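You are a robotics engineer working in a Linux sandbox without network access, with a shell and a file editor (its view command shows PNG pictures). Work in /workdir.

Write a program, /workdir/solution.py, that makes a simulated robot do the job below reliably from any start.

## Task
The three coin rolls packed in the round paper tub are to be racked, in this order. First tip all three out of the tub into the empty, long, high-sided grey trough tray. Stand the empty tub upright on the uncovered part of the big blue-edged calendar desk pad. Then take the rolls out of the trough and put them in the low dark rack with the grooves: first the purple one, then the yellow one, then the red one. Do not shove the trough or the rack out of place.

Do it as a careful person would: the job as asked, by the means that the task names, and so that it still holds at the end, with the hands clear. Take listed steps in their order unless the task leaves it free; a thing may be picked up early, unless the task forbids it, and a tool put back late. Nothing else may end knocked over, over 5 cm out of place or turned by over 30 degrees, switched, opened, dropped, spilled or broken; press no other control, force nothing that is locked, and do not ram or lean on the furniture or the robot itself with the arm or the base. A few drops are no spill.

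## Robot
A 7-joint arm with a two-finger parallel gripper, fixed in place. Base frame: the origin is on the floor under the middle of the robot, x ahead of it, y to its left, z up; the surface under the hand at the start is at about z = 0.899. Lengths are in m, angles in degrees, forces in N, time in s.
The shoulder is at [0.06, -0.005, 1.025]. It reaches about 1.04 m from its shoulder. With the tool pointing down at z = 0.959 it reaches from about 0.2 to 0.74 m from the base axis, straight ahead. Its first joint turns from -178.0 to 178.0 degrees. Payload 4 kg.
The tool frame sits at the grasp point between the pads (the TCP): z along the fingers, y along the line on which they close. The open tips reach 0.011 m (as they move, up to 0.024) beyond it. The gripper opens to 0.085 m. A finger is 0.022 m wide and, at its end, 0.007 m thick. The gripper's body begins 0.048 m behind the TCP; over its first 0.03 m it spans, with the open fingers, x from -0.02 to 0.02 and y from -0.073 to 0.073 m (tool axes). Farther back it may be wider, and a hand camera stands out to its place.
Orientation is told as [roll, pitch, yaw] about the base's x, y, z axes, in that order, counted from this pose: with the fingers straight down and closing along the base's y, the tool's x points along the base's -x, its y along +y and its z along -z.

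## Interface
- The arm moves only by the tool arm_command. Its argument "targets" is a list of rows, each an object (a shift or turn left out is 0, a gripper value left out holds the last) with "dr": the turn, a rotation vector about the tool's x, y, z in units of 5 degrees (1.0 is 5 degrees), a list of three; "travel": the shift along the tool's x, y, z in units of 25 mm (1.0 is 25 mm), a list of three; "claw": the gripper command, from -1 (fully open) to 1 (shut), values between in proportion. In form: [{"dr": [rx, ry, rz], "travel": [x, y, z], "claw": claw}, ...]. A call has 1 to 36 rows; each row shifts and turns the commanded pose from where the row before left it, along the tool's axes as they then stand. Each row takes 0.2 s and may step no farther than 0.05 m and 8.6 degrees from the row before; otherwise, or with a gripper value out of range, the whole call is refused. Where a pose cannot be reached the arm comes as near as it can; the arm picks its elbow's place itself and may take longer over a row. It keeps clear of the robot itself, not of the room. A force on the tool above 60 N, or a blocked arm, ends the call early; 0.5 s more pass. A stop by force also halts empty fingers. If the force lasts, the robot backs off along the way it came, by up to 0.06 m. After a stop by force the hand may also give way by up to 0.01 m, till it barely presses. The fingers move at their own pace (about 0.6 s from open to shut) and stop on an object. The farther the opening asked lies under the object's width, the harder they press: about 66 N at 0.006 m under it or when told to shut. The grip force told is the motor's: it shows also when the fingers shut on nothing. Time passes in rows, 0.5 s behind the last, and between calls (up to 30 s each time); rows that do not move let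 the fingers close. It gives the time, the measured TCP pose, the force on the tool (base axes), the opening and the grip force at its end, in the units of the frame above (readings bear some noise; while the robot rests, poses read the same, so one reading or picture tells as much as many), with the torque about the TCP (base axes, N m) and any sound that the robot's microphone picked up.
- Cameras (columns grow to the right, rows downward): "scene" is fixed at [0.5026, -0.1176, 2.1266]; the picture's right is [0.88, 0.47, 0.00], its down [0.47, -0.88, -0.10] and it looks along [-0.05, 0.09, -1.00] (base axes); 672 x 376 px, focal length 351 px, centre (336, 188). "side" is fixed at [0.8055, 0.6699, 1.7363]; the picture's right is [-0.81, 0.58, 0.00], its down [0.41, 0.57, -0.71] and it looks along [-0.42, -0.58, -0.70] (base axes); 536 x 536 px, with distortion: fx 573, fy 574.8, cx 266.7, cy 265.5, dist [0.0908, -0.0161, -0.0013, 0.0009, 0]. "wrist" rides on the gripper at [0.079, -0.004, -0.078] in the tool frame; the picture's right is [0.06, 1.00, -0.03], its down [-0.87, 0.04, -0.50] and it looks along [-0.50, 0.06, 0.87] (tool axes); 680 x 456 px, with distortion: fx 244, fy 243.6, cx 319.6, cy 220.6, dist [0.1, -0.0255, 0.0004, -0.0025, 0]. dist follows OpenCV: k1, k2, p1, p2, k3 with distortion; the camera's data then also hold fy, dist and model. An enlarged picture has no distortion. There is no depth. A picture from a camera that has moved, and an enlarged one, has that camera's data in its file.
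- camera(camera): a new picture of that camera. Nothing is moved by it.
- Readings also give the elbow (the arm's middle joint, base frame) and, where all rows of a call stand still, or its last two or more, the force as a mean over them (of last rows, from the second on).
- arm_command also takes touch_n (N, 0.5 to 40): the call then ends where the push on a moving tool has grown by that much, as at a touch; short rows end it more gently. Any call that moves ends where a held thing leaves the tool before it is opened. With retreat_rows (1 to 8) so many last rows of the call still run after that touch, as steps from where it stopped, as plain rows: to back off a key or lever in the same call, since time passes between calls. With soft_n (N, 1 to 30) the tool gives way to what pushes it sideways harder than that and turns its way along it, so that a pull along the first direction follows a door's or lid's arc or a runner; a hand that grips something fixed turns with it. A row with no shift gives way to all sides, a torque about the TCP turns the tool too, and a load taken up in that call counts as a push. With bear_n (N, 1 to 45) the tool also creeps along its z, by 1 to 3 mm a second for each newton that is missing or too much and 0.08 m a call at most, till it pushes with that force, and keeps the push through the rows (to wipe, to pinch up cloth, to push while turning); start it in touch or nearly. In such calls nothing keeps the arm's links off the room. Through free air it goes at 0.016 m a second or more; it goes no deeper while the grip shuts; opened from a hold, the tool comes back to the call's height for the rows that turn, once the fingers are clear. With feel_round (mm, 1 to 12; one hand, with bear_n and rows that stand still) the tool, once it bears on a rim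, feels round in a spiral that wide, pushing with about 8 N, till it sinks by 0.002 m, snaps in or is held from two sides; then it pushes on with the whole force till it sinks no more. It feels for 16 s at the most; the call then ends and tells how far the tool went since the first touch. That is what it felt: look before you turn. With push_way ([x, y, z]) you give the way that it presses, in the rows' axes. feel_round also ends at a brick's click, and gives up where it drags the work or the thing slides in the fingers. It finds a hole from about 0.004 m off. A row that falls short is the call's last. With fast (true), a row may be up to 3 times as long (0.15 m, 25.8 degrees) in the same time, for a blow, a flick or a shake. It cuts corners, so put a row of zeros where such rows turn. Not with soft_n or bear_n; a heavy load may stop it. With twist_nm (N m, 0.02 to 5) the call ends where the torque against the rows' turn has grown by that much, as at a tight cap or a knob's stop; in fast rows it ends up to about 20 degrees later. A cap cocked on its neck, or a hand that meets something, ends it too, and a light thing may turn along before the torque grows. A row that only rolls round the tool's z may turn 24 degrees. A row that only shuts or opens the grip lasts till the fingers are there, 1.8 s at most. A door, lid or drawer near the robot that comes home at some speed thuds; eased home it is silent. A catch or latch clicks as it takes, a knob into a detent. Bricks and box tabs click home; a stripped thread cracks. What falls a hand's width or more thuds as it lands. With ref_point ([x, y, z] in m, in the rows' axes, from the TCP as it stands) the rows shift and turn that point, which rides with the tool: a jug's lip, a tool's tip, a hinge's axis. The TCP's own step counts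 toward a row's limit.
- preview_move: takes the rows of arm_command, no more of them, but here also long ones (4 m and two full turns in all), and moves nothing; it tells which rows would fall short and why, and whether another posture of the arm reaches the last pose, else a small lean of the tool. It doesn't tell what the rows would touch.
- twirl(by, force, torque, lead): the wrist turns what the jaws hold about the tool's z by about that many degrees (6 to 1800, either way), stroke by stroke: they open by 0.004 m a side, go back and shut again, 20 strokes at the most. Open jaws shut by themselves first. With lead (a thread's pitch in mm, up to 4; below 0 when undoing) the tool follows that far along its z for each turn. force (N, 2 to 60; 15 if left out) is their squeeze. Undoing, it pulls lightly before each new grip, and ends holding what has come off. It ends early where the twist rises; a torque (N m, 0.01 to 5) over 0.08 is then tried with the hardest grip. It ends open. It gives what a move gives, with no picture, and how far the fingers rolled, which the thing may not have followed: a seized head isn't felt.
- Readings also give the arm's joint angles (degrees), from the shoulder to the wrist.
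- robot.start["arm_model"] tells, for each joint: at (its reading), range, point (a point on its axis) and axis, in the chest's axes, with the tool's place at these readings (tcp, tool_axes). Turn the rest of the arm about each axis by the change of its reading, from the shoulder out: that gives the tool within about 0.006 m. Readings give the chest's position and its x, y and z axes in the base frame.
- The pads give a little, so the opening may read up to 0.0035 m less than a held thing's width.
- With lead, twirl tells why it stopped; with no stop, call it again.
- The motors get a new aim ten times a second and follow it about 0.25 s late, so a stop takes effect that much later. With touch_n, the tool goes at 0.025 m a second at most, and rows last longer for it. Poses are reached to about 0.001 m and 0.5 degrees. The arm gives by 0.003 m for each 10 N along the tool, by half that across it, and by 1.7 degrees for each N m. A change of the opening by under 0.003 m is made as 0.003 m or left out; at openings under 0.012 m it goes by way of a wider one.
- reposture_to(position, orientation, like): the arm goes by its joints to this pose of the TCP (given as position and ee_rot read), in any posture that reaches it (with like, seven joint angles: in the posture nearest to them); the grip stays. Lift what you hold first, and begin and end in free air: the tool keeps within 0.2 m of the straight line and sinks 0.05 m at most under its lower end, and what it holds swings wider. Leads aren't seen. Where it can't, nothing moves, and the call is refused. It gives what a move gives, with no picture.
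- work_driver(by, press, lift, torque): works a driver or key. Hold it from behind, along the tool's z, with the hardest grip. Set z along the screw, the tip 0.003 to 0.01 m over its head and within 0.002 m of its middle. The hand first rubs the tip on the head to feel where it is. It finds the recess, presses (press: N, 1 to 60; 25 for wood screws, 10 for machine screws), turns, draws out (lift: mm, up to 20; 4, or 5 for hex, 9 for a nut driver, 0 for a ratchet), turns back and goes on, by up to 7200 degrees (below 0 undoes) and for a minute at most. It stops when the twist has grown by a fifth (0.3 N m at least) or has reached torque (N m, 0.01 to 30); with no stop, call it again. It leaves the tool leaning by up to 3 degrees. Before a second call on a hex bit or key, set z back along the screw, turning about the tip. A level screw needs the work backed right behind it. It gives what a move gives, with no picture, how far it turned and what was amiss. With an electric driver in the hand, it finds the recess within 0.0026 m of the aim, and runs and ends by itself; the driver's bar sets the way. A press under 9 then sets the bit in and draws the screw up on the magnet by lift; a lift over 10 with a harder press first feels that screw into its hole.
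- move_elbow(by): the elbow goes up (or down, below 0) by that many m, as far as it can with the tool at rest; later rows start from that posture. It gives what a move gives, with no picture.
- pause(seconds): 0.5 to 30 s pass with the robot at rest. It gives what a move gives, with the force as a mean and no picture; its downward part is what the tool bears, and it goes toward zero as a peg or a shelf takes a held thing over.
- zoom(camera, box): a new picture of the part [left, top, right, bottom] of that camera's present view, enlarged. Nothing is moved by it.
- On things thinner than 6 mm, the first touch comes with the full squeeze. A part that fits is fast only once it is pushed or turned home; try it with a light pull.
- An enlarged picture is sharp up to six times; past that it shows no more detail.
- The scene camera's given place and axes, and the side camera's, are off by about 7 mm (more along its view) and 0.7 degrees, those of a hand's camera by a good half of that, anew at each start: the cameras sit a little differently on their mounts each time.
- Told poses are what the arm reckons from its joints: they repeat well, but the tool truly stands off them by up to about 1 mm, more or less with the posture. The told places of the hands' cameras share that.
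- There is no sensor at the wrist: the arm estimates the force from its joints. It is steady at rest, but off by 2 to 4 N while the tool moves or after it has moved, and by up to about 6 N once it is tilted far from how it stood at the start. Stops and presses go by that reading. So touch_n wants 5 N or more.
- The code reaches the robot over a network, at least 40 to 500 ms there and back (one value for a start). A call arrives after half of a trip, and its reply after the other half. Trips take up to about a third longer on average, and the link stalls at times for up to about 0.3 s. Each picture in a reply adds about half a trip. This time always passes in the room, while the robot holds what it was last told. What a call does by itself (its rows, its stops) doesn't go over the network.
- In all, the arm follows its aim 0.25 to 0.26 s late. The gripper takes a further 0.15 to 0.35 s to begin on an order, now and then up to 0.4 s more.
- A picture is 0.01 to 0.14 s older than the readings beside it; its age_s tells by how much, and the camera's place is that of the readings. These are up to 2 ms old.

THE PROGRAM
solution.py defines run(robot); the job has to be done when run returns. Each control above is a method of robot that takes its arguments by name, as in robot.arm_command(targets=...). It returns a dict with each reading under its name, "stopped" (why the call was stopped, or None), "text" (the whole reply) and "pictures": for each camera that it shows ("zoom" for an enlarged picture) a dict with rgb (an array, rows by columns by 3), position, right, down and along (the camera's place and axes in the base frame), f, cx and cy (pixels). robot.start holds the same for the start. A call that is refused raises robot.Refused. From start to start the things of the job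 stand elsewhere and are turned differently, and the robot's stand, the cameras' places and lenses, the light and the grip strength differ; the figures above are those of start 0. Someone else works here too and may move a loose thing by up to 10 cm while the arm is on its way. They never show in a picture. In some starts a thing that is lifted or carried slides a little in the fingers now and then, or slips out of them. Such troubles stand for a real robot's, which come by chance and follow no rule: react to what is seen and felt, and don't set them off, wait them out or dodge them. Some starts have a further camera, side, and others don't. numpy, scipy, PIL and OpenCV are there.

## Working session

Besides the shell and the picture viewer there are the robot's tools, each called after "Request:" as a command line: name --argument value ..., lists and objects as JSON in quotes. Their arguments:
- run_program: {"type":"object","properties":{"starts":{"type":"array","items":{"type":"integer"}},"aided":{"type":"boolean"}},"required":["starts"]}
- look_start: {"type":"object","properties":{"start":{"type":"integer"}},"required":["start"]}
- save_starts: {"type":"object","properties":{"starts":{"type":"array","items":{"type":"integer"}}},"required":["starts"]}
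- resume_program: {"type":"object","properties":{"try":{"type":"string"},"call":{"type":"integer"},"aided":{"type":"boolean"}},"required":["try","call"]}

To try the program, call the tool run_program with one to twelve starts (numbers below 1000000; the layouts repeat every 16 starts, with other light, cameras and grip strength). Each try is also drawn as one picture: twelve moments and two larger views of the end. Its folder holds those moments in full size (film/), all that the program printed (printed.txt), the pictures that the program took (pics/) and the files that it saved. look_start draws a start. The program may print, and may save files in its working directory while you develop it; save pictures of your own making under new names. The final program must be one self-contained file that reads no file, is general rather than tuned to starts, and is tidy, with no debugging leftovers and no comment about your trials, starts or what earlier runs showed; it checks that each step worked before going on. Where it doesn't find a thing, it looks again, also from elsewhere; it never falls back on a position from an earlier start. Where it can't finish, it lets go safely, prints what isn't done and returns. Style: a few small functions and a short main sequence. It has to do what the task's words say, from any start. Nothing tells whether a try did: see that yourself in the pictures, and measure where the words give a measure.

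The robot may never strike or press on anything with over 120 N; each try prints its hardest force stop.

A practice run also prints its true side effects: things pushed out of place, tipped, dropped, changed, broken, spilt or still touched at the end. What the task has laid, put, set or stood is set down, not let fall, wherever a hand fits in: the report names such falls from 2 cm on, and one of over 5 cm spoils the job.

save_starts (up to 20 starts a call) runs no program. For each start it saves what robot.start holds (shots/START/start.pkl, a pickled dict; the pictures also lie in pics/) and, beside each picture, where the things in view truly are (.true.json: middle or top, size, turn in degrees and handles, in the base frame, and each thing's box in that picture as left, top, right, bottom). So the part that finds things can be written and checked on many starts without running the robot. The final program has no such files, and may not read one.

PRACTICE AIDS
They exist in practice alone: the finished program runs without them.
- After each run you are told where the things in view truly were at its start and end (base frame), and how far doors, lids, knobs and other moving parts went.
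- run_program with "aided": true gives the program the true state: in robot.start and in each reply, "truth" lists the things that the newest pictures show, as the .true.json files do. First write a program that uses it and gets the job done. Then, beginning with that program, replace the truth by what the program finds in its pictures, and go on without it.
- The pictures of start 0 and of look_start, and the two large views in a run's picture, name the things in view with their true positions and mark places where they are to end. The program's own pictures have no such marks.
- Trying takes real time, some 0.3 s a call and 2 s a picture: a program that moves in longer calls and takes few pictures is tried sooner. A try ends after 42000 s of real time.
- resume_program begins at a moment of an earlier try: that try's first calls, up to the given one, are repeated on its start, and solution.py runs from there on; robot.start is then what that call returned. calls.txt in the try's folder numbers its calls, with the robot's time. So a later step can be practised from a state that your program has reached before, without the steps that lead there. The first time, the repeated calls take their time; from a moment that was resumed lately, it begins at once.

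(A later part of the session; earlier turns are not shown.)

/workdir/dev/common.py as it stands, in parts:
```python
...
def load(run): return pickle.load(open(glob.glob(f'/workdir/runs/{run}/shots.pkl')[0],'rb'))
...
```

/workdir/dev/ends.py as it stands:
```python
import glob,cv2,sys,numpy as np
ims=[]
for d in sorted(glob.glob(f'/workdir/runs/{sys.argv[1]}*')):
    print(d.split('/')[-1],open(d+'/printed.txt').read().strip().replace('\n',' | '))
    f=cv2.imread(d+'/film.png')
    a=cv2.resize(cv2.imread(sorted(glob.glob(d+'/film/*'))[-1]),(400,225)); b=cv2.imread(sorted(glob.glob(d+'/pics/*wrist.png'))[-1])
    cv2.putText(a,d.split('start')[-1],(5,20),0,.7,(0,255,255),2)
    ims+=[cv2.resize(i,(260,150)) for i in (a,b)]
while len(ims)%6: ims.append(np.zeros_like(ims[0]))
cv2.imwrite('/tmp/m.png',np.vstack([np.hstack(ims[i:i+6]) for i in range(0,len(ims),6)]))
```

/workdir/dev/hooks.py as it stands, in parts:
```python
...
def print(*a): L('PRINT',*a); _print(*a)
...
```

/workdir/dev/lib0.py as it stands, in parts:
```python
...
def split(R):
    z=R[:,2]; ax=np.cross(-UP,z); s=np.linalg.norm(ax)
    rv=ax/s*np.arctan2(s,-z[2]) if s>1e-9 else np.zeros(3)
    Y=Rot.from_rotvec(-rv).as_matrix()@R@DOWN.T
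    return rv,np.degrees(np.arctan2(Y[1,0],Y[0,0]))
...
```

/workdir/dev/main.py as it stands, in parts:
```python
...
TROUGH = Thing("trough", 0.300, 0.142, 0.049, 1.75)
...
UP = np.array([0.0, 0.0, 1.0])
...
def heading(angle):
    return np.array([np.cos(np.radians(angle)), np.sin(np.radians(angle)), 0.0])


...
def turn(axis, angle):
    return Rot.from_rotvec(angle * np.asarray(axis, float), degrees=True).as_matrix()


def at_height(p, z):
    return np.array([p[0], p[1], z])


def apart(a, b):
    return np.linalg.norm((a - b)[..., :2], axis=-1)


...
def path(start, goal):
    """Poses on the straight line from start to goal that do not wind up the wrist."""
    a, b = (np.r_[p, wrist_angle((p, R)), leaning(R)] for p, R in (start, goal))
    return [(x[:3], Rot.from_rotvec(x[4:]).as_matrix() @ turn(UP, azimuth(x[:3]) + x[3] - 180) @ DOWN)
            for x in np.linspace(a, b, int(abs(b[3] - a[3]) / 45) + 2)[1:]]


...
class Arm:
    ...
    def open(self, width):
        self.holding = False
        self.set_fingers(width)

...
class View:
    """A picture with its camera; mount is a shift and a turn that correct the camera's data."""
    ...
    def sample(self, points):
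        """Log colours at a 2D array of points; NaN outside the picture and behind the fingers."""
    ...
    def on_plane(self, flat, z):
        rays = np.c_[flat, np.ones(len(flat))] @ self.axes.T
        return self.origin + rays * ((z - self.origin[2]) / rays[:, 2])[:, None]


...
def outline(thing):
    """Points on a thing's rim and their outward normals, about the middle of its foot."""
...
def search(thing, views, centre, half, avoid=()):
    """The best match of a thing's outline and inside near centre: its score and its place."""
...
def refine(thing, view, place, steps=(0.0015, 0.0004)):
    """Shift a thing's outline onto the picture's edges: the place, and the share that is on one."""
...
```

```bash
cd /workdir && python dev/ends.py 061
```

```text
061_start480012 
061_start480013 
061_start480014 
061_start480015 What the hand held slipped out at 77 s. | What the hand held slipped out at 276 s. | What the hand held slipped out at 313 s. | What the hand held slipped out at 441 s.
061_start655009 
061_start655010 
061_start655012 
061_start655014 What the hand held slipped out at 213 s. | What the hand held slipped out at 242 s. | What the hand held slipped out at 271 s. | What the hand held slipped out at 335 s.
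061_start655018 
061_start655020 
061_start655021 
061_start655022 What the hand held slipped out at 109 s. | Stopped: the purple roll could not be racked. Not done: racking the rolls.
```

View /tmp/m.png

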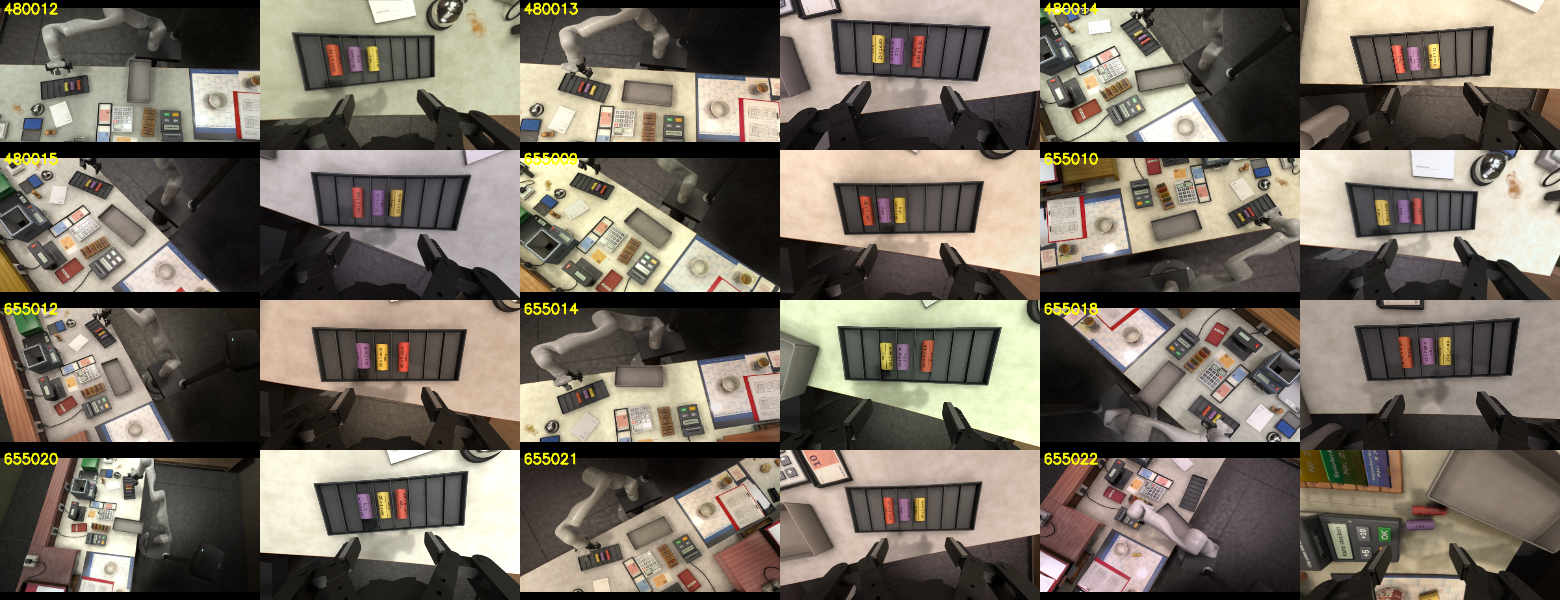

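View /workdir/runs/061_start655022/film.png

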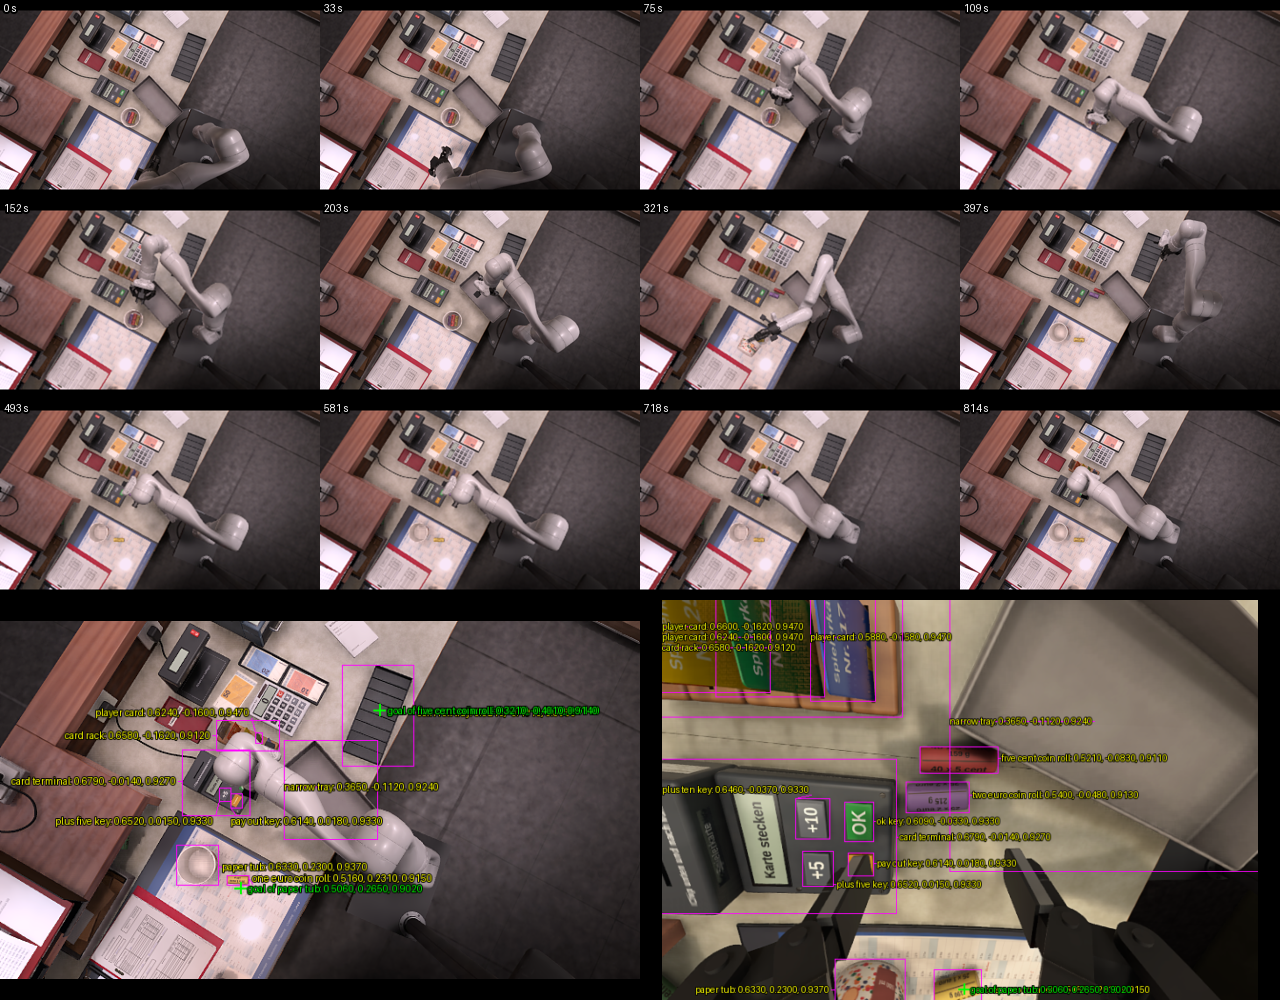

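```bash
cd /workdir; awk 'NR>=24 && NR<=125' runs/061_start655022/calls.txt | grep -v preview | awk '{printf "%s %s %s | ",$1,$2,substr($4,1,3)}'; ls runs/061_start655022/pics/*.png | head -24 | xargs -n1 basename | tr '\n' ' '
```

```text
24 44.2 rep | 26 45.9 arm | 27 46.2 cam | 28 47.3 cam | 30 49.0 arm | 31 52.1 rep | 33 53.9 arm | 34 54.2 cam | 35 56.1 arm | 37 57.7 arm | 38 60.1 rep | 40 61.8 arm | 43 63.6 arm | 44 64.6 rep | 46 66.3 arm | 49 68.1 arm | 50 69.3 rep | 52 70.9 arm | 55 72.7 arm | 56 73.7 rep | 58 75.4 arm | 61 77.3 arm | 62 78.5 rep | 64 80.4 arm | 67 82.4 arm | 68 83.4 rep | 70 85.2 arm | 73 87.3 arm | 74 88.3 rep | 76 90.1 arm | 79 92.0 arm | 80 93.1 rep | 82 95.0 arm | 85 97.2 arm | 86 98.8 rep | 88 100.5 arm | 90 101.2 cam | 91 102.9 arm | 92 105.7 arm | 93 107.1 arm | 94 109.0 arm | 95 110.4 arm | 97 112.1 arm | 98 114.6 rep | 100 117.0 arm | 101 117.3 cam | 103 119.6 arm | 104 122.6 rep | 106 124.3 arm | 107 124.6 cam | 108 125.9 arm | 110 127.5 arm | 111 129.8 rep | 113 131.5 arm | 116 133.5 arm | 117 134.7 rep | 119 136.4 arm | 122 138.4 arm | 123 139.4 rep | 125 141.1 arm | 000_scene.png 000_side.png 000_wrist.png 001_scene.png 008_wrist.png 017_wrist.png 024_wrist.png 025_scene.png 033_wrist.png 034_scene.png 041_wrist.png 105_wrist.png 119_wrist.png 126_wrist.png 188_wrist.png 195_wrist.png 208_wrist.png 209_scene.png 215_wrist.png 222_wrist.png 229_wrist.png 237_wrist.png 244_wrist.png 256_wrist.png 
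```

```bash
cd /workdir && grep camera runs/061_start655022/calls.txt | head -34 | awk '{printf "%s@%s ",$1,$2}'; python - <<'E'
import glob,cv2,numpy as np
fs=sorted(glob.glob('/workdir/runs/061_start655022/pics/*.png'))[3:]
ts=[l.split()[:2] for l in open('/workdir/runs/061_start655022/calls.txt') if 'camera' in l]
ims=[]
for f,t in list(zip(fs,ts))[8:28]:
    a=cv2.resize(cv2.imread(f),(340,228)); cv2.putText(a,f'{f.split("/")[-1][:3]} #{t[0]} {t[1]}s',(5,20),0,.6,(0,255,255),2); ims.append(a)
cv2.imwrite('/tmp/m.png',np.vstack([np.hstack(ims[i:i+4]) for i in range(0,20,4)]))
E
```

```text
1@0.2 7@14.0 14@24.7 20@31.9 21@32.9 27@46.2 28@47.3 34@54.2 90@101.2 101@117.3 107@124.6 163@171.7 169@184.7 180@202.4 181@203.4 187@212.9 193@222.1 199@230.5 207@238.5 213@251.8 224@270.2 230@278.6 238@286.4 244@299.9 249@325.9 250@326.4 262@343.5 263@344.1 269@357.3 275@367.2 276@368.3 282@379.6 288@387.6 294@395.5 
```

View /tmp/m.png

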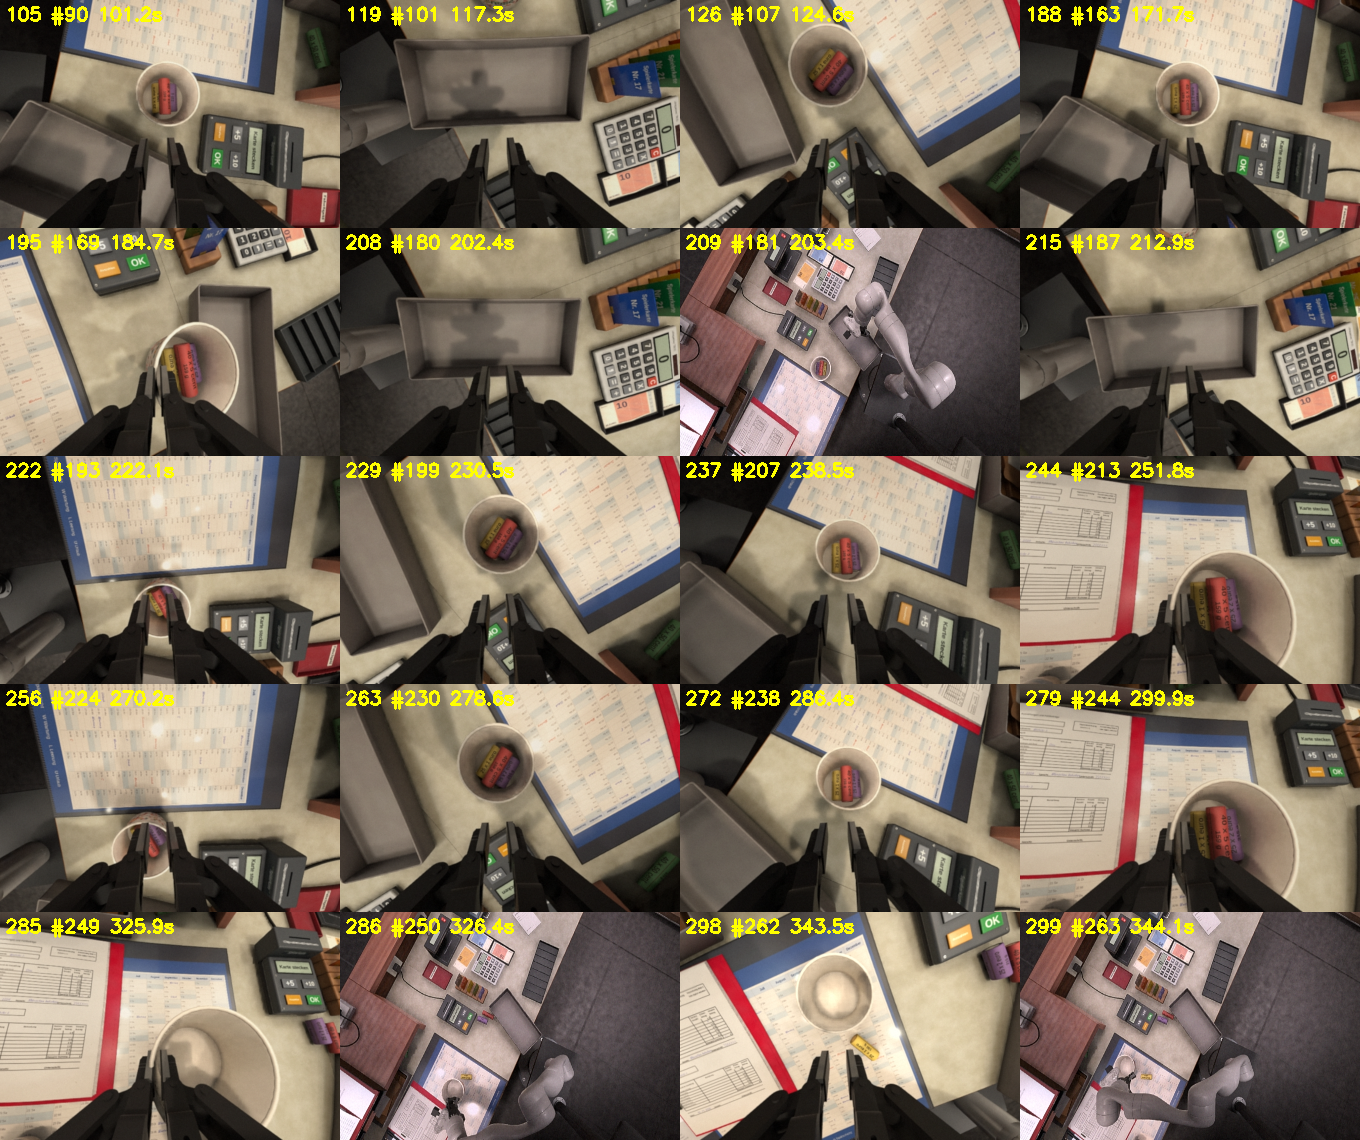

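```bash
cd /workdir; sed -n 160,172p runs/061_start655022/calls.txt; cat > solution.py <<'E'
def run(robot):
    r=robot.start
    print(r['position'],r['ee_rot'],r['grip_width'],r['wrist_force'],r['joint angles'],r['elbow'],r.get('stopped'))
    for c in ('scene','side','wrist'):
        for t in robot.camera(camera=c)['truth']:
            if t['name'] in ('narrow tray','paper tub') and c=='side': print(t['name'],t['centre'],t['yaw'],t['tilt'],t['foot_top_z'])
E
```

```text
160 169.7 s preview_move
161 171.0 s arm_command
162 171.4 s preview_move
163 171.7 s camera
164 173.2 s arm_command
165 176.0 s arm_command
166 177.4 s arm_command
167 179.4 s arm_command
168 184.4 s arm_command
169 184.7 s camera
170 189.3 s arm_command
171 190.6 s arm_command
172 192.3 s arm_command
```

Request:
resume_program --try "061_start655022" --call 167 --aided true

```text
start 655022: the program ran to its end; ended at 181 s after 3 calls; force stops 0; side effects: tub is still touched; picture: runs/062_start655022/film.png
truly, at the start (base frame, m): paper tub middle [0.499, 0.083, 0.934], turned -85.0 degrees; narrow tray middle [0.394, -0.066, 0.924], turned 65.0 degrees; desk pad top [0.506, 0.265, 0.902], turned -96.0 degrees; two euro coin roll middle [0.513, 0.084, 0.916], turned 95.0 degrees; coin roll tray middle [0.321, -0.401, 0.908], turned 91.0 degrees; one euro coin roll middle [0.486, 0.082, 0.915], turned 95.0 degrees; five cent coin roll middle [0.497, 0.082, 0.934], turned -85.0 degrees
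truly, at the end (base frame, m): paper tub middle [0.471, 0.095, 0.984], turned -74.0 degrees; narrow tray middle [0.394, -0.066, 0.924], turned 65.0 degrees; desk pad top [0.506, 0.265, 0.902], turned -96.0 degrees; two euro coin roll middle [0.485, 0.1, 0.962], turned 109.0 degrees; coin roll tray middle [0.321, -0.401, 0.908], turned 91.0 degrees; one euro coin roll middle [0.455, 0.088, 0.969], turned 105.0 degrees; five cent coin roll middle [0.473, 0.093, 0.982], turned -73.0 degrees; pay out key middle [0.614, 0.018, 0.933], slid to -0.0 (shut 0.0, open 0.002); ok key middle [0.609, -0.033, 0.933], slid to -0.0 (shut 0.0, open 0.002); plus five key middle [0.652, 0.015, 0.933], slid to -0.0 (shut 0.0, open 0.002); plus ten key middle [0.646, -0.037, 0.933], slid to -0.0 (shut 0.0, open 0.002); player card middle [0.588, -0.158, 0.947], turned -93.0 degrees; card terminal middle [0.679, -0.014, 0.927], turned -96.0 degrees; player card middle [0.624, -0.16, 0.947], turned -93.0 degrees; player card middle [0.66, -0.162, 0.947], turned -93.0 degrees; card rack middle [0.658, -0.162, 0.912], turned -93.0 degrees
truly, parts that move: pay out key slides from 0 (shut) to 2 (open) mm: -0 at the start, -0 to -0 on the way, -0 at the end; plus five key slides from 0 (shut) to 2 (open) mm: -0 at the start, -0 to -0 on the way, -0 at the end; ok key slides from 0 (shut) to 2 (open) mm: -0 at the start, -0 to -0 on the way, -0 at the end; plus ten key slides from 0 (shut) to 2 (open) mm: -0 at the start, -0 to -0 on the way, -0 at the end; zero key slides from 0 (shut) to 2 (open) mm: -0 at the start, -0 to -0 on the way, -0 at the end; comma key slides from 0 (shut) to 2 (open) mm: -0 at the start, -0 to -0 on the way, -0 at the end; one key slides from 0 (shut) to 2 (open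) mm: -0 at the start, -0 to -0 on the way, -0 at the end; equals key slides from 0 (shut) to 2 (open) mm: -0 at the start, -0 to -0 on the way, -0 at the end
[0.4305, 0.0811, 1.0445] [7.2, 23.7, -78.1] 0.006 [-1.4, 1.8, -5.5] [-16.5, 9.7, -10.3, 101.8, -24.5, 70.7, 115.3] [0.1258, -0.0248, 1.44] None
paper tub [0.471, 0.095, 0.984] -74.0 14 [0.937, 1.032]
narrow tray [0.394, -0.066, 0.924] 65.0 0 [0.899, 0.948]
```

```bash
cd /workdir && cp solution.py dev/p19.py; cp dev/main.py solution.py; ls runs/062*/pics
```

```text
195_scene.json
195_scene.png
196_side.json
196_side.png
197_wrist.json
197_wrist.png
```

```bash
cd /workdir; python - <<'E'
import glob,re
for d in sorted(glob.glob('/workdir/runs/0[2-5]*')):
    try: ls=[l for l in open(d+'/log.txt') if 'tub in hand' in l]
    except: continue
    v=[re.search(r'\[([^\]]*)\] tilt (\d+)(?: foot (-?\d+))?',l) for l in ls]
    if len(v)<3 or not v[1][3]: continue
    import numpy as np
    P=np.array([[float(x) for x in m[1].split()] for m in v])
    dm=np.linalg.norm(P-P[0],axis=1)
    if dm.max()>13: print(d[-14:],'tilt',[int(m[2]) for m in v][:11],'foot',[int(m[3]) for m in v][:3],'d',np.round(dm).astype(int).tolist()[:11])
E
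python - <<'E'
import sys,json,glob,numpy as np,cv2
sys.path.insert(0,'/workdir/dev')
from main import *
from PIL import Image
def pic(f):
    j=json.load(open(f[:-3]+'json')); j['rgb']=np.array(Image.open(f).convert('RGB')); return j
for n in ('033','119','208','215','222','256'):
    v=View(pic(f'/workdir/runs/061_start655022/pics/{n}_wrist.png'))
    near=at_height(v.origin,0.899)
    score,place=search(TROUGH,[v],near,(0.27,0.27))
    fits=[refine(TROUGH,v,place._replace(foot=place.foot+s)) for s in [0]+[0.012*heading(place.yaw+a) for a in (0,180)]]
    p,sh=max(fits,key=lambda f:f[1]); print(n,round(score,2),round(sh,2),np.round(p.foot,3),round(p.yaw))
E
sed -n '/^def refine/,/^def calibrate/p' dev/main.py | sed -n '12,32p'
```

```text
ns/022_start36 tilt [0, 0, 1, 71, 104, 13, 13, 13] foot [0, 79, 79] d [0, 1, 1, 13, 12, 12, 13, 13]
ns/022_start45 tilt [0, 10, 10, 40, 0, 2, 19, 31, 46, 75, 0] foot [0, 62, 63] d [0, 11, 11, 35, 5, 4, 23, 22, 28, 30, 5]
ns/023_start45 tilt [0, 11, 26, 36, 0, 0, 29, 33, 31, 29, 0] foot [0, 32, 31] d [0, 12, 20, 36, 12, 11, 11, 28, 20, 19, 14]
ns/025_start45 tilt [0, 0, 0, 79, 93, 31, 30, 29, 0, 1, 6] foot [0, 80, 80] d [0, 1, 1, 4, 25, 21, 21, 20, 4, 3, 3]
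ns/027_start45 tilt [1, 1, 1, 70, 71, 1, 3, 1, 0, 0, 1] foot [0, 80, 81] d [0, 1, 1, 1, 1, 1, 2, 1, 7, 7, 8]
ns/035_start63 tilt [0, 2, 2, 77, 112, 4, 3, 3, 3] foot [0, 66, 67] d [0, 13, 13, 10, 11, 10, 11, 11, 10]
ns/036_start78 tilt [1, 4, 8, 81, 113, 10, 13, 13, 12] foot [0, 70, 66] d [0, 9, 12, 13, 13, 13, 14, 15, 15]
033 1.31 0.99 [ 0.39  -0.065  0.899] 155
119 1.44 0.9 [ 0.391 -0.063  0.899] 156
208 1.0 0.57 [ 0.371 -0.093  0.899] 160
215 0.96 0.6 [ 0.376 -0.08   0.899] 150
222 1.17 0.51 [0.554 0.221 0.899] 174
256 1.15 0.55 [0.589 0.219 0.899] 175
        votes = np.nan_to_num(contrast / (contrast + 0.1))
        moves = step * np.array(list(itertools.product(range(-7, 8), range(-7, 8), range(-4, 5))))
        moves[:, 2] *= 0 if thing is TUB else 8
        effects = np.c_[normals[:, :2], np.cross(rim, normals)[:, 2]]
        tally = votes[np.arange(len(rim)), np.clip(np.round(moves @ effects.T / 0.0004).astype(int) + 60, 0, 120)]
        best = tally.sum(1).argmax()
        place = Place(place.foot + np.r_[moves[best, :2], 0], place.yaw + np.degrees(moves[best, 2]))
    return place, np.mean(tally[best] > 0.25)


def bare_pad_spot(views, centre, half):
    """A roomy point of the light, bare area that lies within a long blue edge, or None."""
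    points, image = top_view(views, centre, half)
    light, hue, saturation = appearance(image)
    bare = (blur(light, 1, -2) > -0.3) & (saturation < 0.2)
    room = cv2.distanceTransform(np.pad(bare, 1).astype(np.uint8), cv2.DIST_L2, 5)[1:-1, 1:-1] * CELL
    areas = blobs(room > 0.07)
    for edge in blobs((saturation > 0.25) & (hue > -175) & (hue < -115)):
        gaps = [np.linalg.norm(area - edge.mean(0), axis=1).min() * CELL for area in areas]
        if np.ptp(edge, axis=0).max() * CELL > 0.16 and min(gaps, default=1) < 0.14:
            area = tuple(areas[np.argmin(gaps)].T)
```

```bash
cd /workdir && python - <<'E'
import glob,re,numpy as np
S={}
for d in sorted(glob.glob('/workdir/runs/0[3-5]*')):
    try: ls=open(d+'/log.txt').read().split('\n')
    except: continue
    for a,b in zip(ls,ls[1:]):
        m=re.search(r'E search (\w+) ([\d.]+)',a); n=re.search(r'E refine (\w+) ([\d.]+) err \[([^\]]*)\]',b)
        if m and n: S.setdefault(m[1],[]).append((float(m[2]),float(n[2]),max(abs(float(x)) for x in n[3].split()),d[-14:]))
for k,v in S.items():
    a=np.array([x[:3] for x in v]); print(k,len(a),'score',np.percentile(a[:,0],[0,1,5,50]),'share',np.percentile(a[:,1],[0,1,5,50]),'sum',np.percentile(a[:,0]+a[:,1],[0,1,5,50]).round(2))
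    print('  ',sorted(v,key=lambda x:x[0]+x[1])[:8])
E
nproc; ls runs/*/shots.pkl | wc -l
```

```text
trough 420 score [1.01 1.11 1.23 1.48] share [0.51   0.7119 0.79   0.96  ] sum [1.52 2.01 2.09 2.41]
   [(1.01, 0.51, 599.4, 'ns/035_start63'), (1.18, 0.56, 5.0, 'ns/035_start63'), (1.17, 0.8, 2.9, 'ns/030_start62'), (1.08, 0.9, 2.2, 'ns/039_start90'), (1.29, 0.72, 1.9, 'ns/032_start53'), (1.33, 0.69, 1.9, 'ns/032_start53'), (1.11, 0.92, 1.7, 'ns/030_start58'), (1.29, 0.74, 1.9, 'ns/032_start53')]
tub 176 score [0.69  0.72  0.905 1.07 ] share [0.38  0.415 0.88  1.   ] sum [1.1  1.14 1.83 2.06]
   [(0.72, 0.38, 217.3, 'ns/035_start61'), (0.72, 0.4, 217.3, 'ns/035_start61'), (0.73, 0.42, 215.7, 'ns/035_start61'), (0.69, 0.47, 225.6, 'ns/030_start58'), (0.82, 0.45, 25.4, 'ns/035_start61'), (0.85, 0.51, 25.0, 'ns/035_start61'), (0.85, 0.52, 22.6, 'ns/035_start61'), (0.89, 0.76, 1.8, 's/043_start151')]
rack 344 score [1.19   1.2929 1.4315 1.685 ] share [0.95 0.96 0.99 1.  ] sum [2.19 2.29 2.43 2.68]
   [(1.19, 1.0, 0.7, 'ns/059_start85'), (1.21, 0.99, 1.1, 'ns/035_start63'), (1.28, 0.99, 0.2, 'ns/037_start85'), (1.28, 1.0, 0.7, 's/043_start148'), (1.31, 1.0, 0.4, 's/043_start148'), (1.31, 1.0, 0.4, 's/043_start148'), (1.32, 1.0, 1.7, 'ns/032_start59'), (1.32, 1.0, 1.2, 'ns/036_start78')]
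2
135
```

```bash
cd /workdir && cat > dev/t24.py <<'E'
import sys,glob,pickle,numpy as np,random
sys.path.insert(0,'/workdir/dev')
from main import *
from multiprocessing import Pool
def job(f):
    S=pickle.load(open(f,'rb')); out=[]
    W=[s for s in S if s['cam']=='wrist' and 'narrow tray' in s['truth']]
    if len(W)<12: return out
    for s in W[:5]+W[8:11]:
        t=s['truth']['narrow tray']; z=t['foot_top_z'][0]; v=View(s['pic'])
        near=at_height(v.on_plane(np.array([[0,-0.21]]),z+0.049)[0],z)
        score,place=search(TROUGH,[v],near,(0.27,0.27))
        p,sh=max([refine(TROUGH,v,place._replace(foot=place.foot+x)) for x in [0]+[0.012*heading(place.yaw+a) for a in (0,180)]],key=lambda f:f[1])
        rim,nor=(x@turn(UP,p.yaw).T for x in outline(TROUGH))
        c=p.foot+0.049*UP
        i=np.nanmedian(v.sample(np.stack([c+k*rim for k in (.2,.4,.6,.8)])).mean(-1)); o=np.nanmedian(v.sample((c+rim+0.015*nor)[None]).mean(-1))
        out.append((f[-28:-10],s['n'],float(apart(p.foot,np.array(t['centre']))),float(apart(near,np.array(t['centre']))),float(score),float(sh),float(o-i)))
    return out
if __name__=='__main__':
    fs=sorted(glob.glob('/workdir/runs/0[3-5]*/shots.pkl'))
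    with Pool(2) as P: R=sum(P.map(job,fs,1),[])
    pickle.dump(R,open('/tmp/t24.pkl','wb'))
E
time OMP_NUM_THREADS=1 timeout 570 python -W ignore dev/t24.py; python - <<'E'
import pickle,numpy as np
R=pickle.load(open('/tmp/t24.pkl','rb')); a=np.array([r[2:] for r in R]); np.set_printoptions(precision=2,suppress=True)
T=a[(a[:,0]<.008)&(a[:,1]<.04)]; F=a[a[:,0]>.08]; M=a[(a[:,0]>.008)&(a[:,0]<.08)]
for n,x in (('true',T),('false',F),('mis',M)):
    print(n,len(x),'sum',np.percentile(x[:,2]+x[:,3],[0,2,10,50,90,98,100]),'dark',np.nanpercentile(x[:,4],[0,2,10,50,90,98,100]))
print(F[np.argsort(-F[:,2]-F[:,3])[:12]]); print(T[np.argsort(T[:,4])[:6]])
E
```

```text
multiprocessing.pool.RemoteTraceback: 
"""
Traceback (most recent call last):
  File "/workdir/dev/t24.py", line 12, in job
    score,place=search(TROUGH,[v],near,(0.27,0.27))
                ~~~~~~^^^^^^^^^^^^^^^^^^^^^^^^^^^^^
  File "/workdir/dev/main.py", line 310, in search
    light, hue, saturation = appearance(image)
                             ~~~~~~~~~~^^^^^^^
  File "/workdir/dev/main.py", line 269, in appearance
    level = np.percentile(light[usable], 75)
IndexError: index -1 is out of bounds for axis 0 with size 0
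"""

The above exception was the direct cause of the following exception:

Traceback (most recent call last):
  File "/workdir/dev/t24.py", line 21, in <module>
    with Pool(2) as P: R=sum(P.map(job,fs,1),[])
                             ~~~~~^^^^^^^^^^
IndexError: index -1 is out of bounds for axis 0 with size 0

real	3m37.656s
user	6m51.646s
sys	0m13.395s
Traceback (most recent call last):
  File "<stdin>", line 2, in <module>
FileNotFoundError: [Errno 2] No such file or directory: '/tmp/t24.pkl'
```

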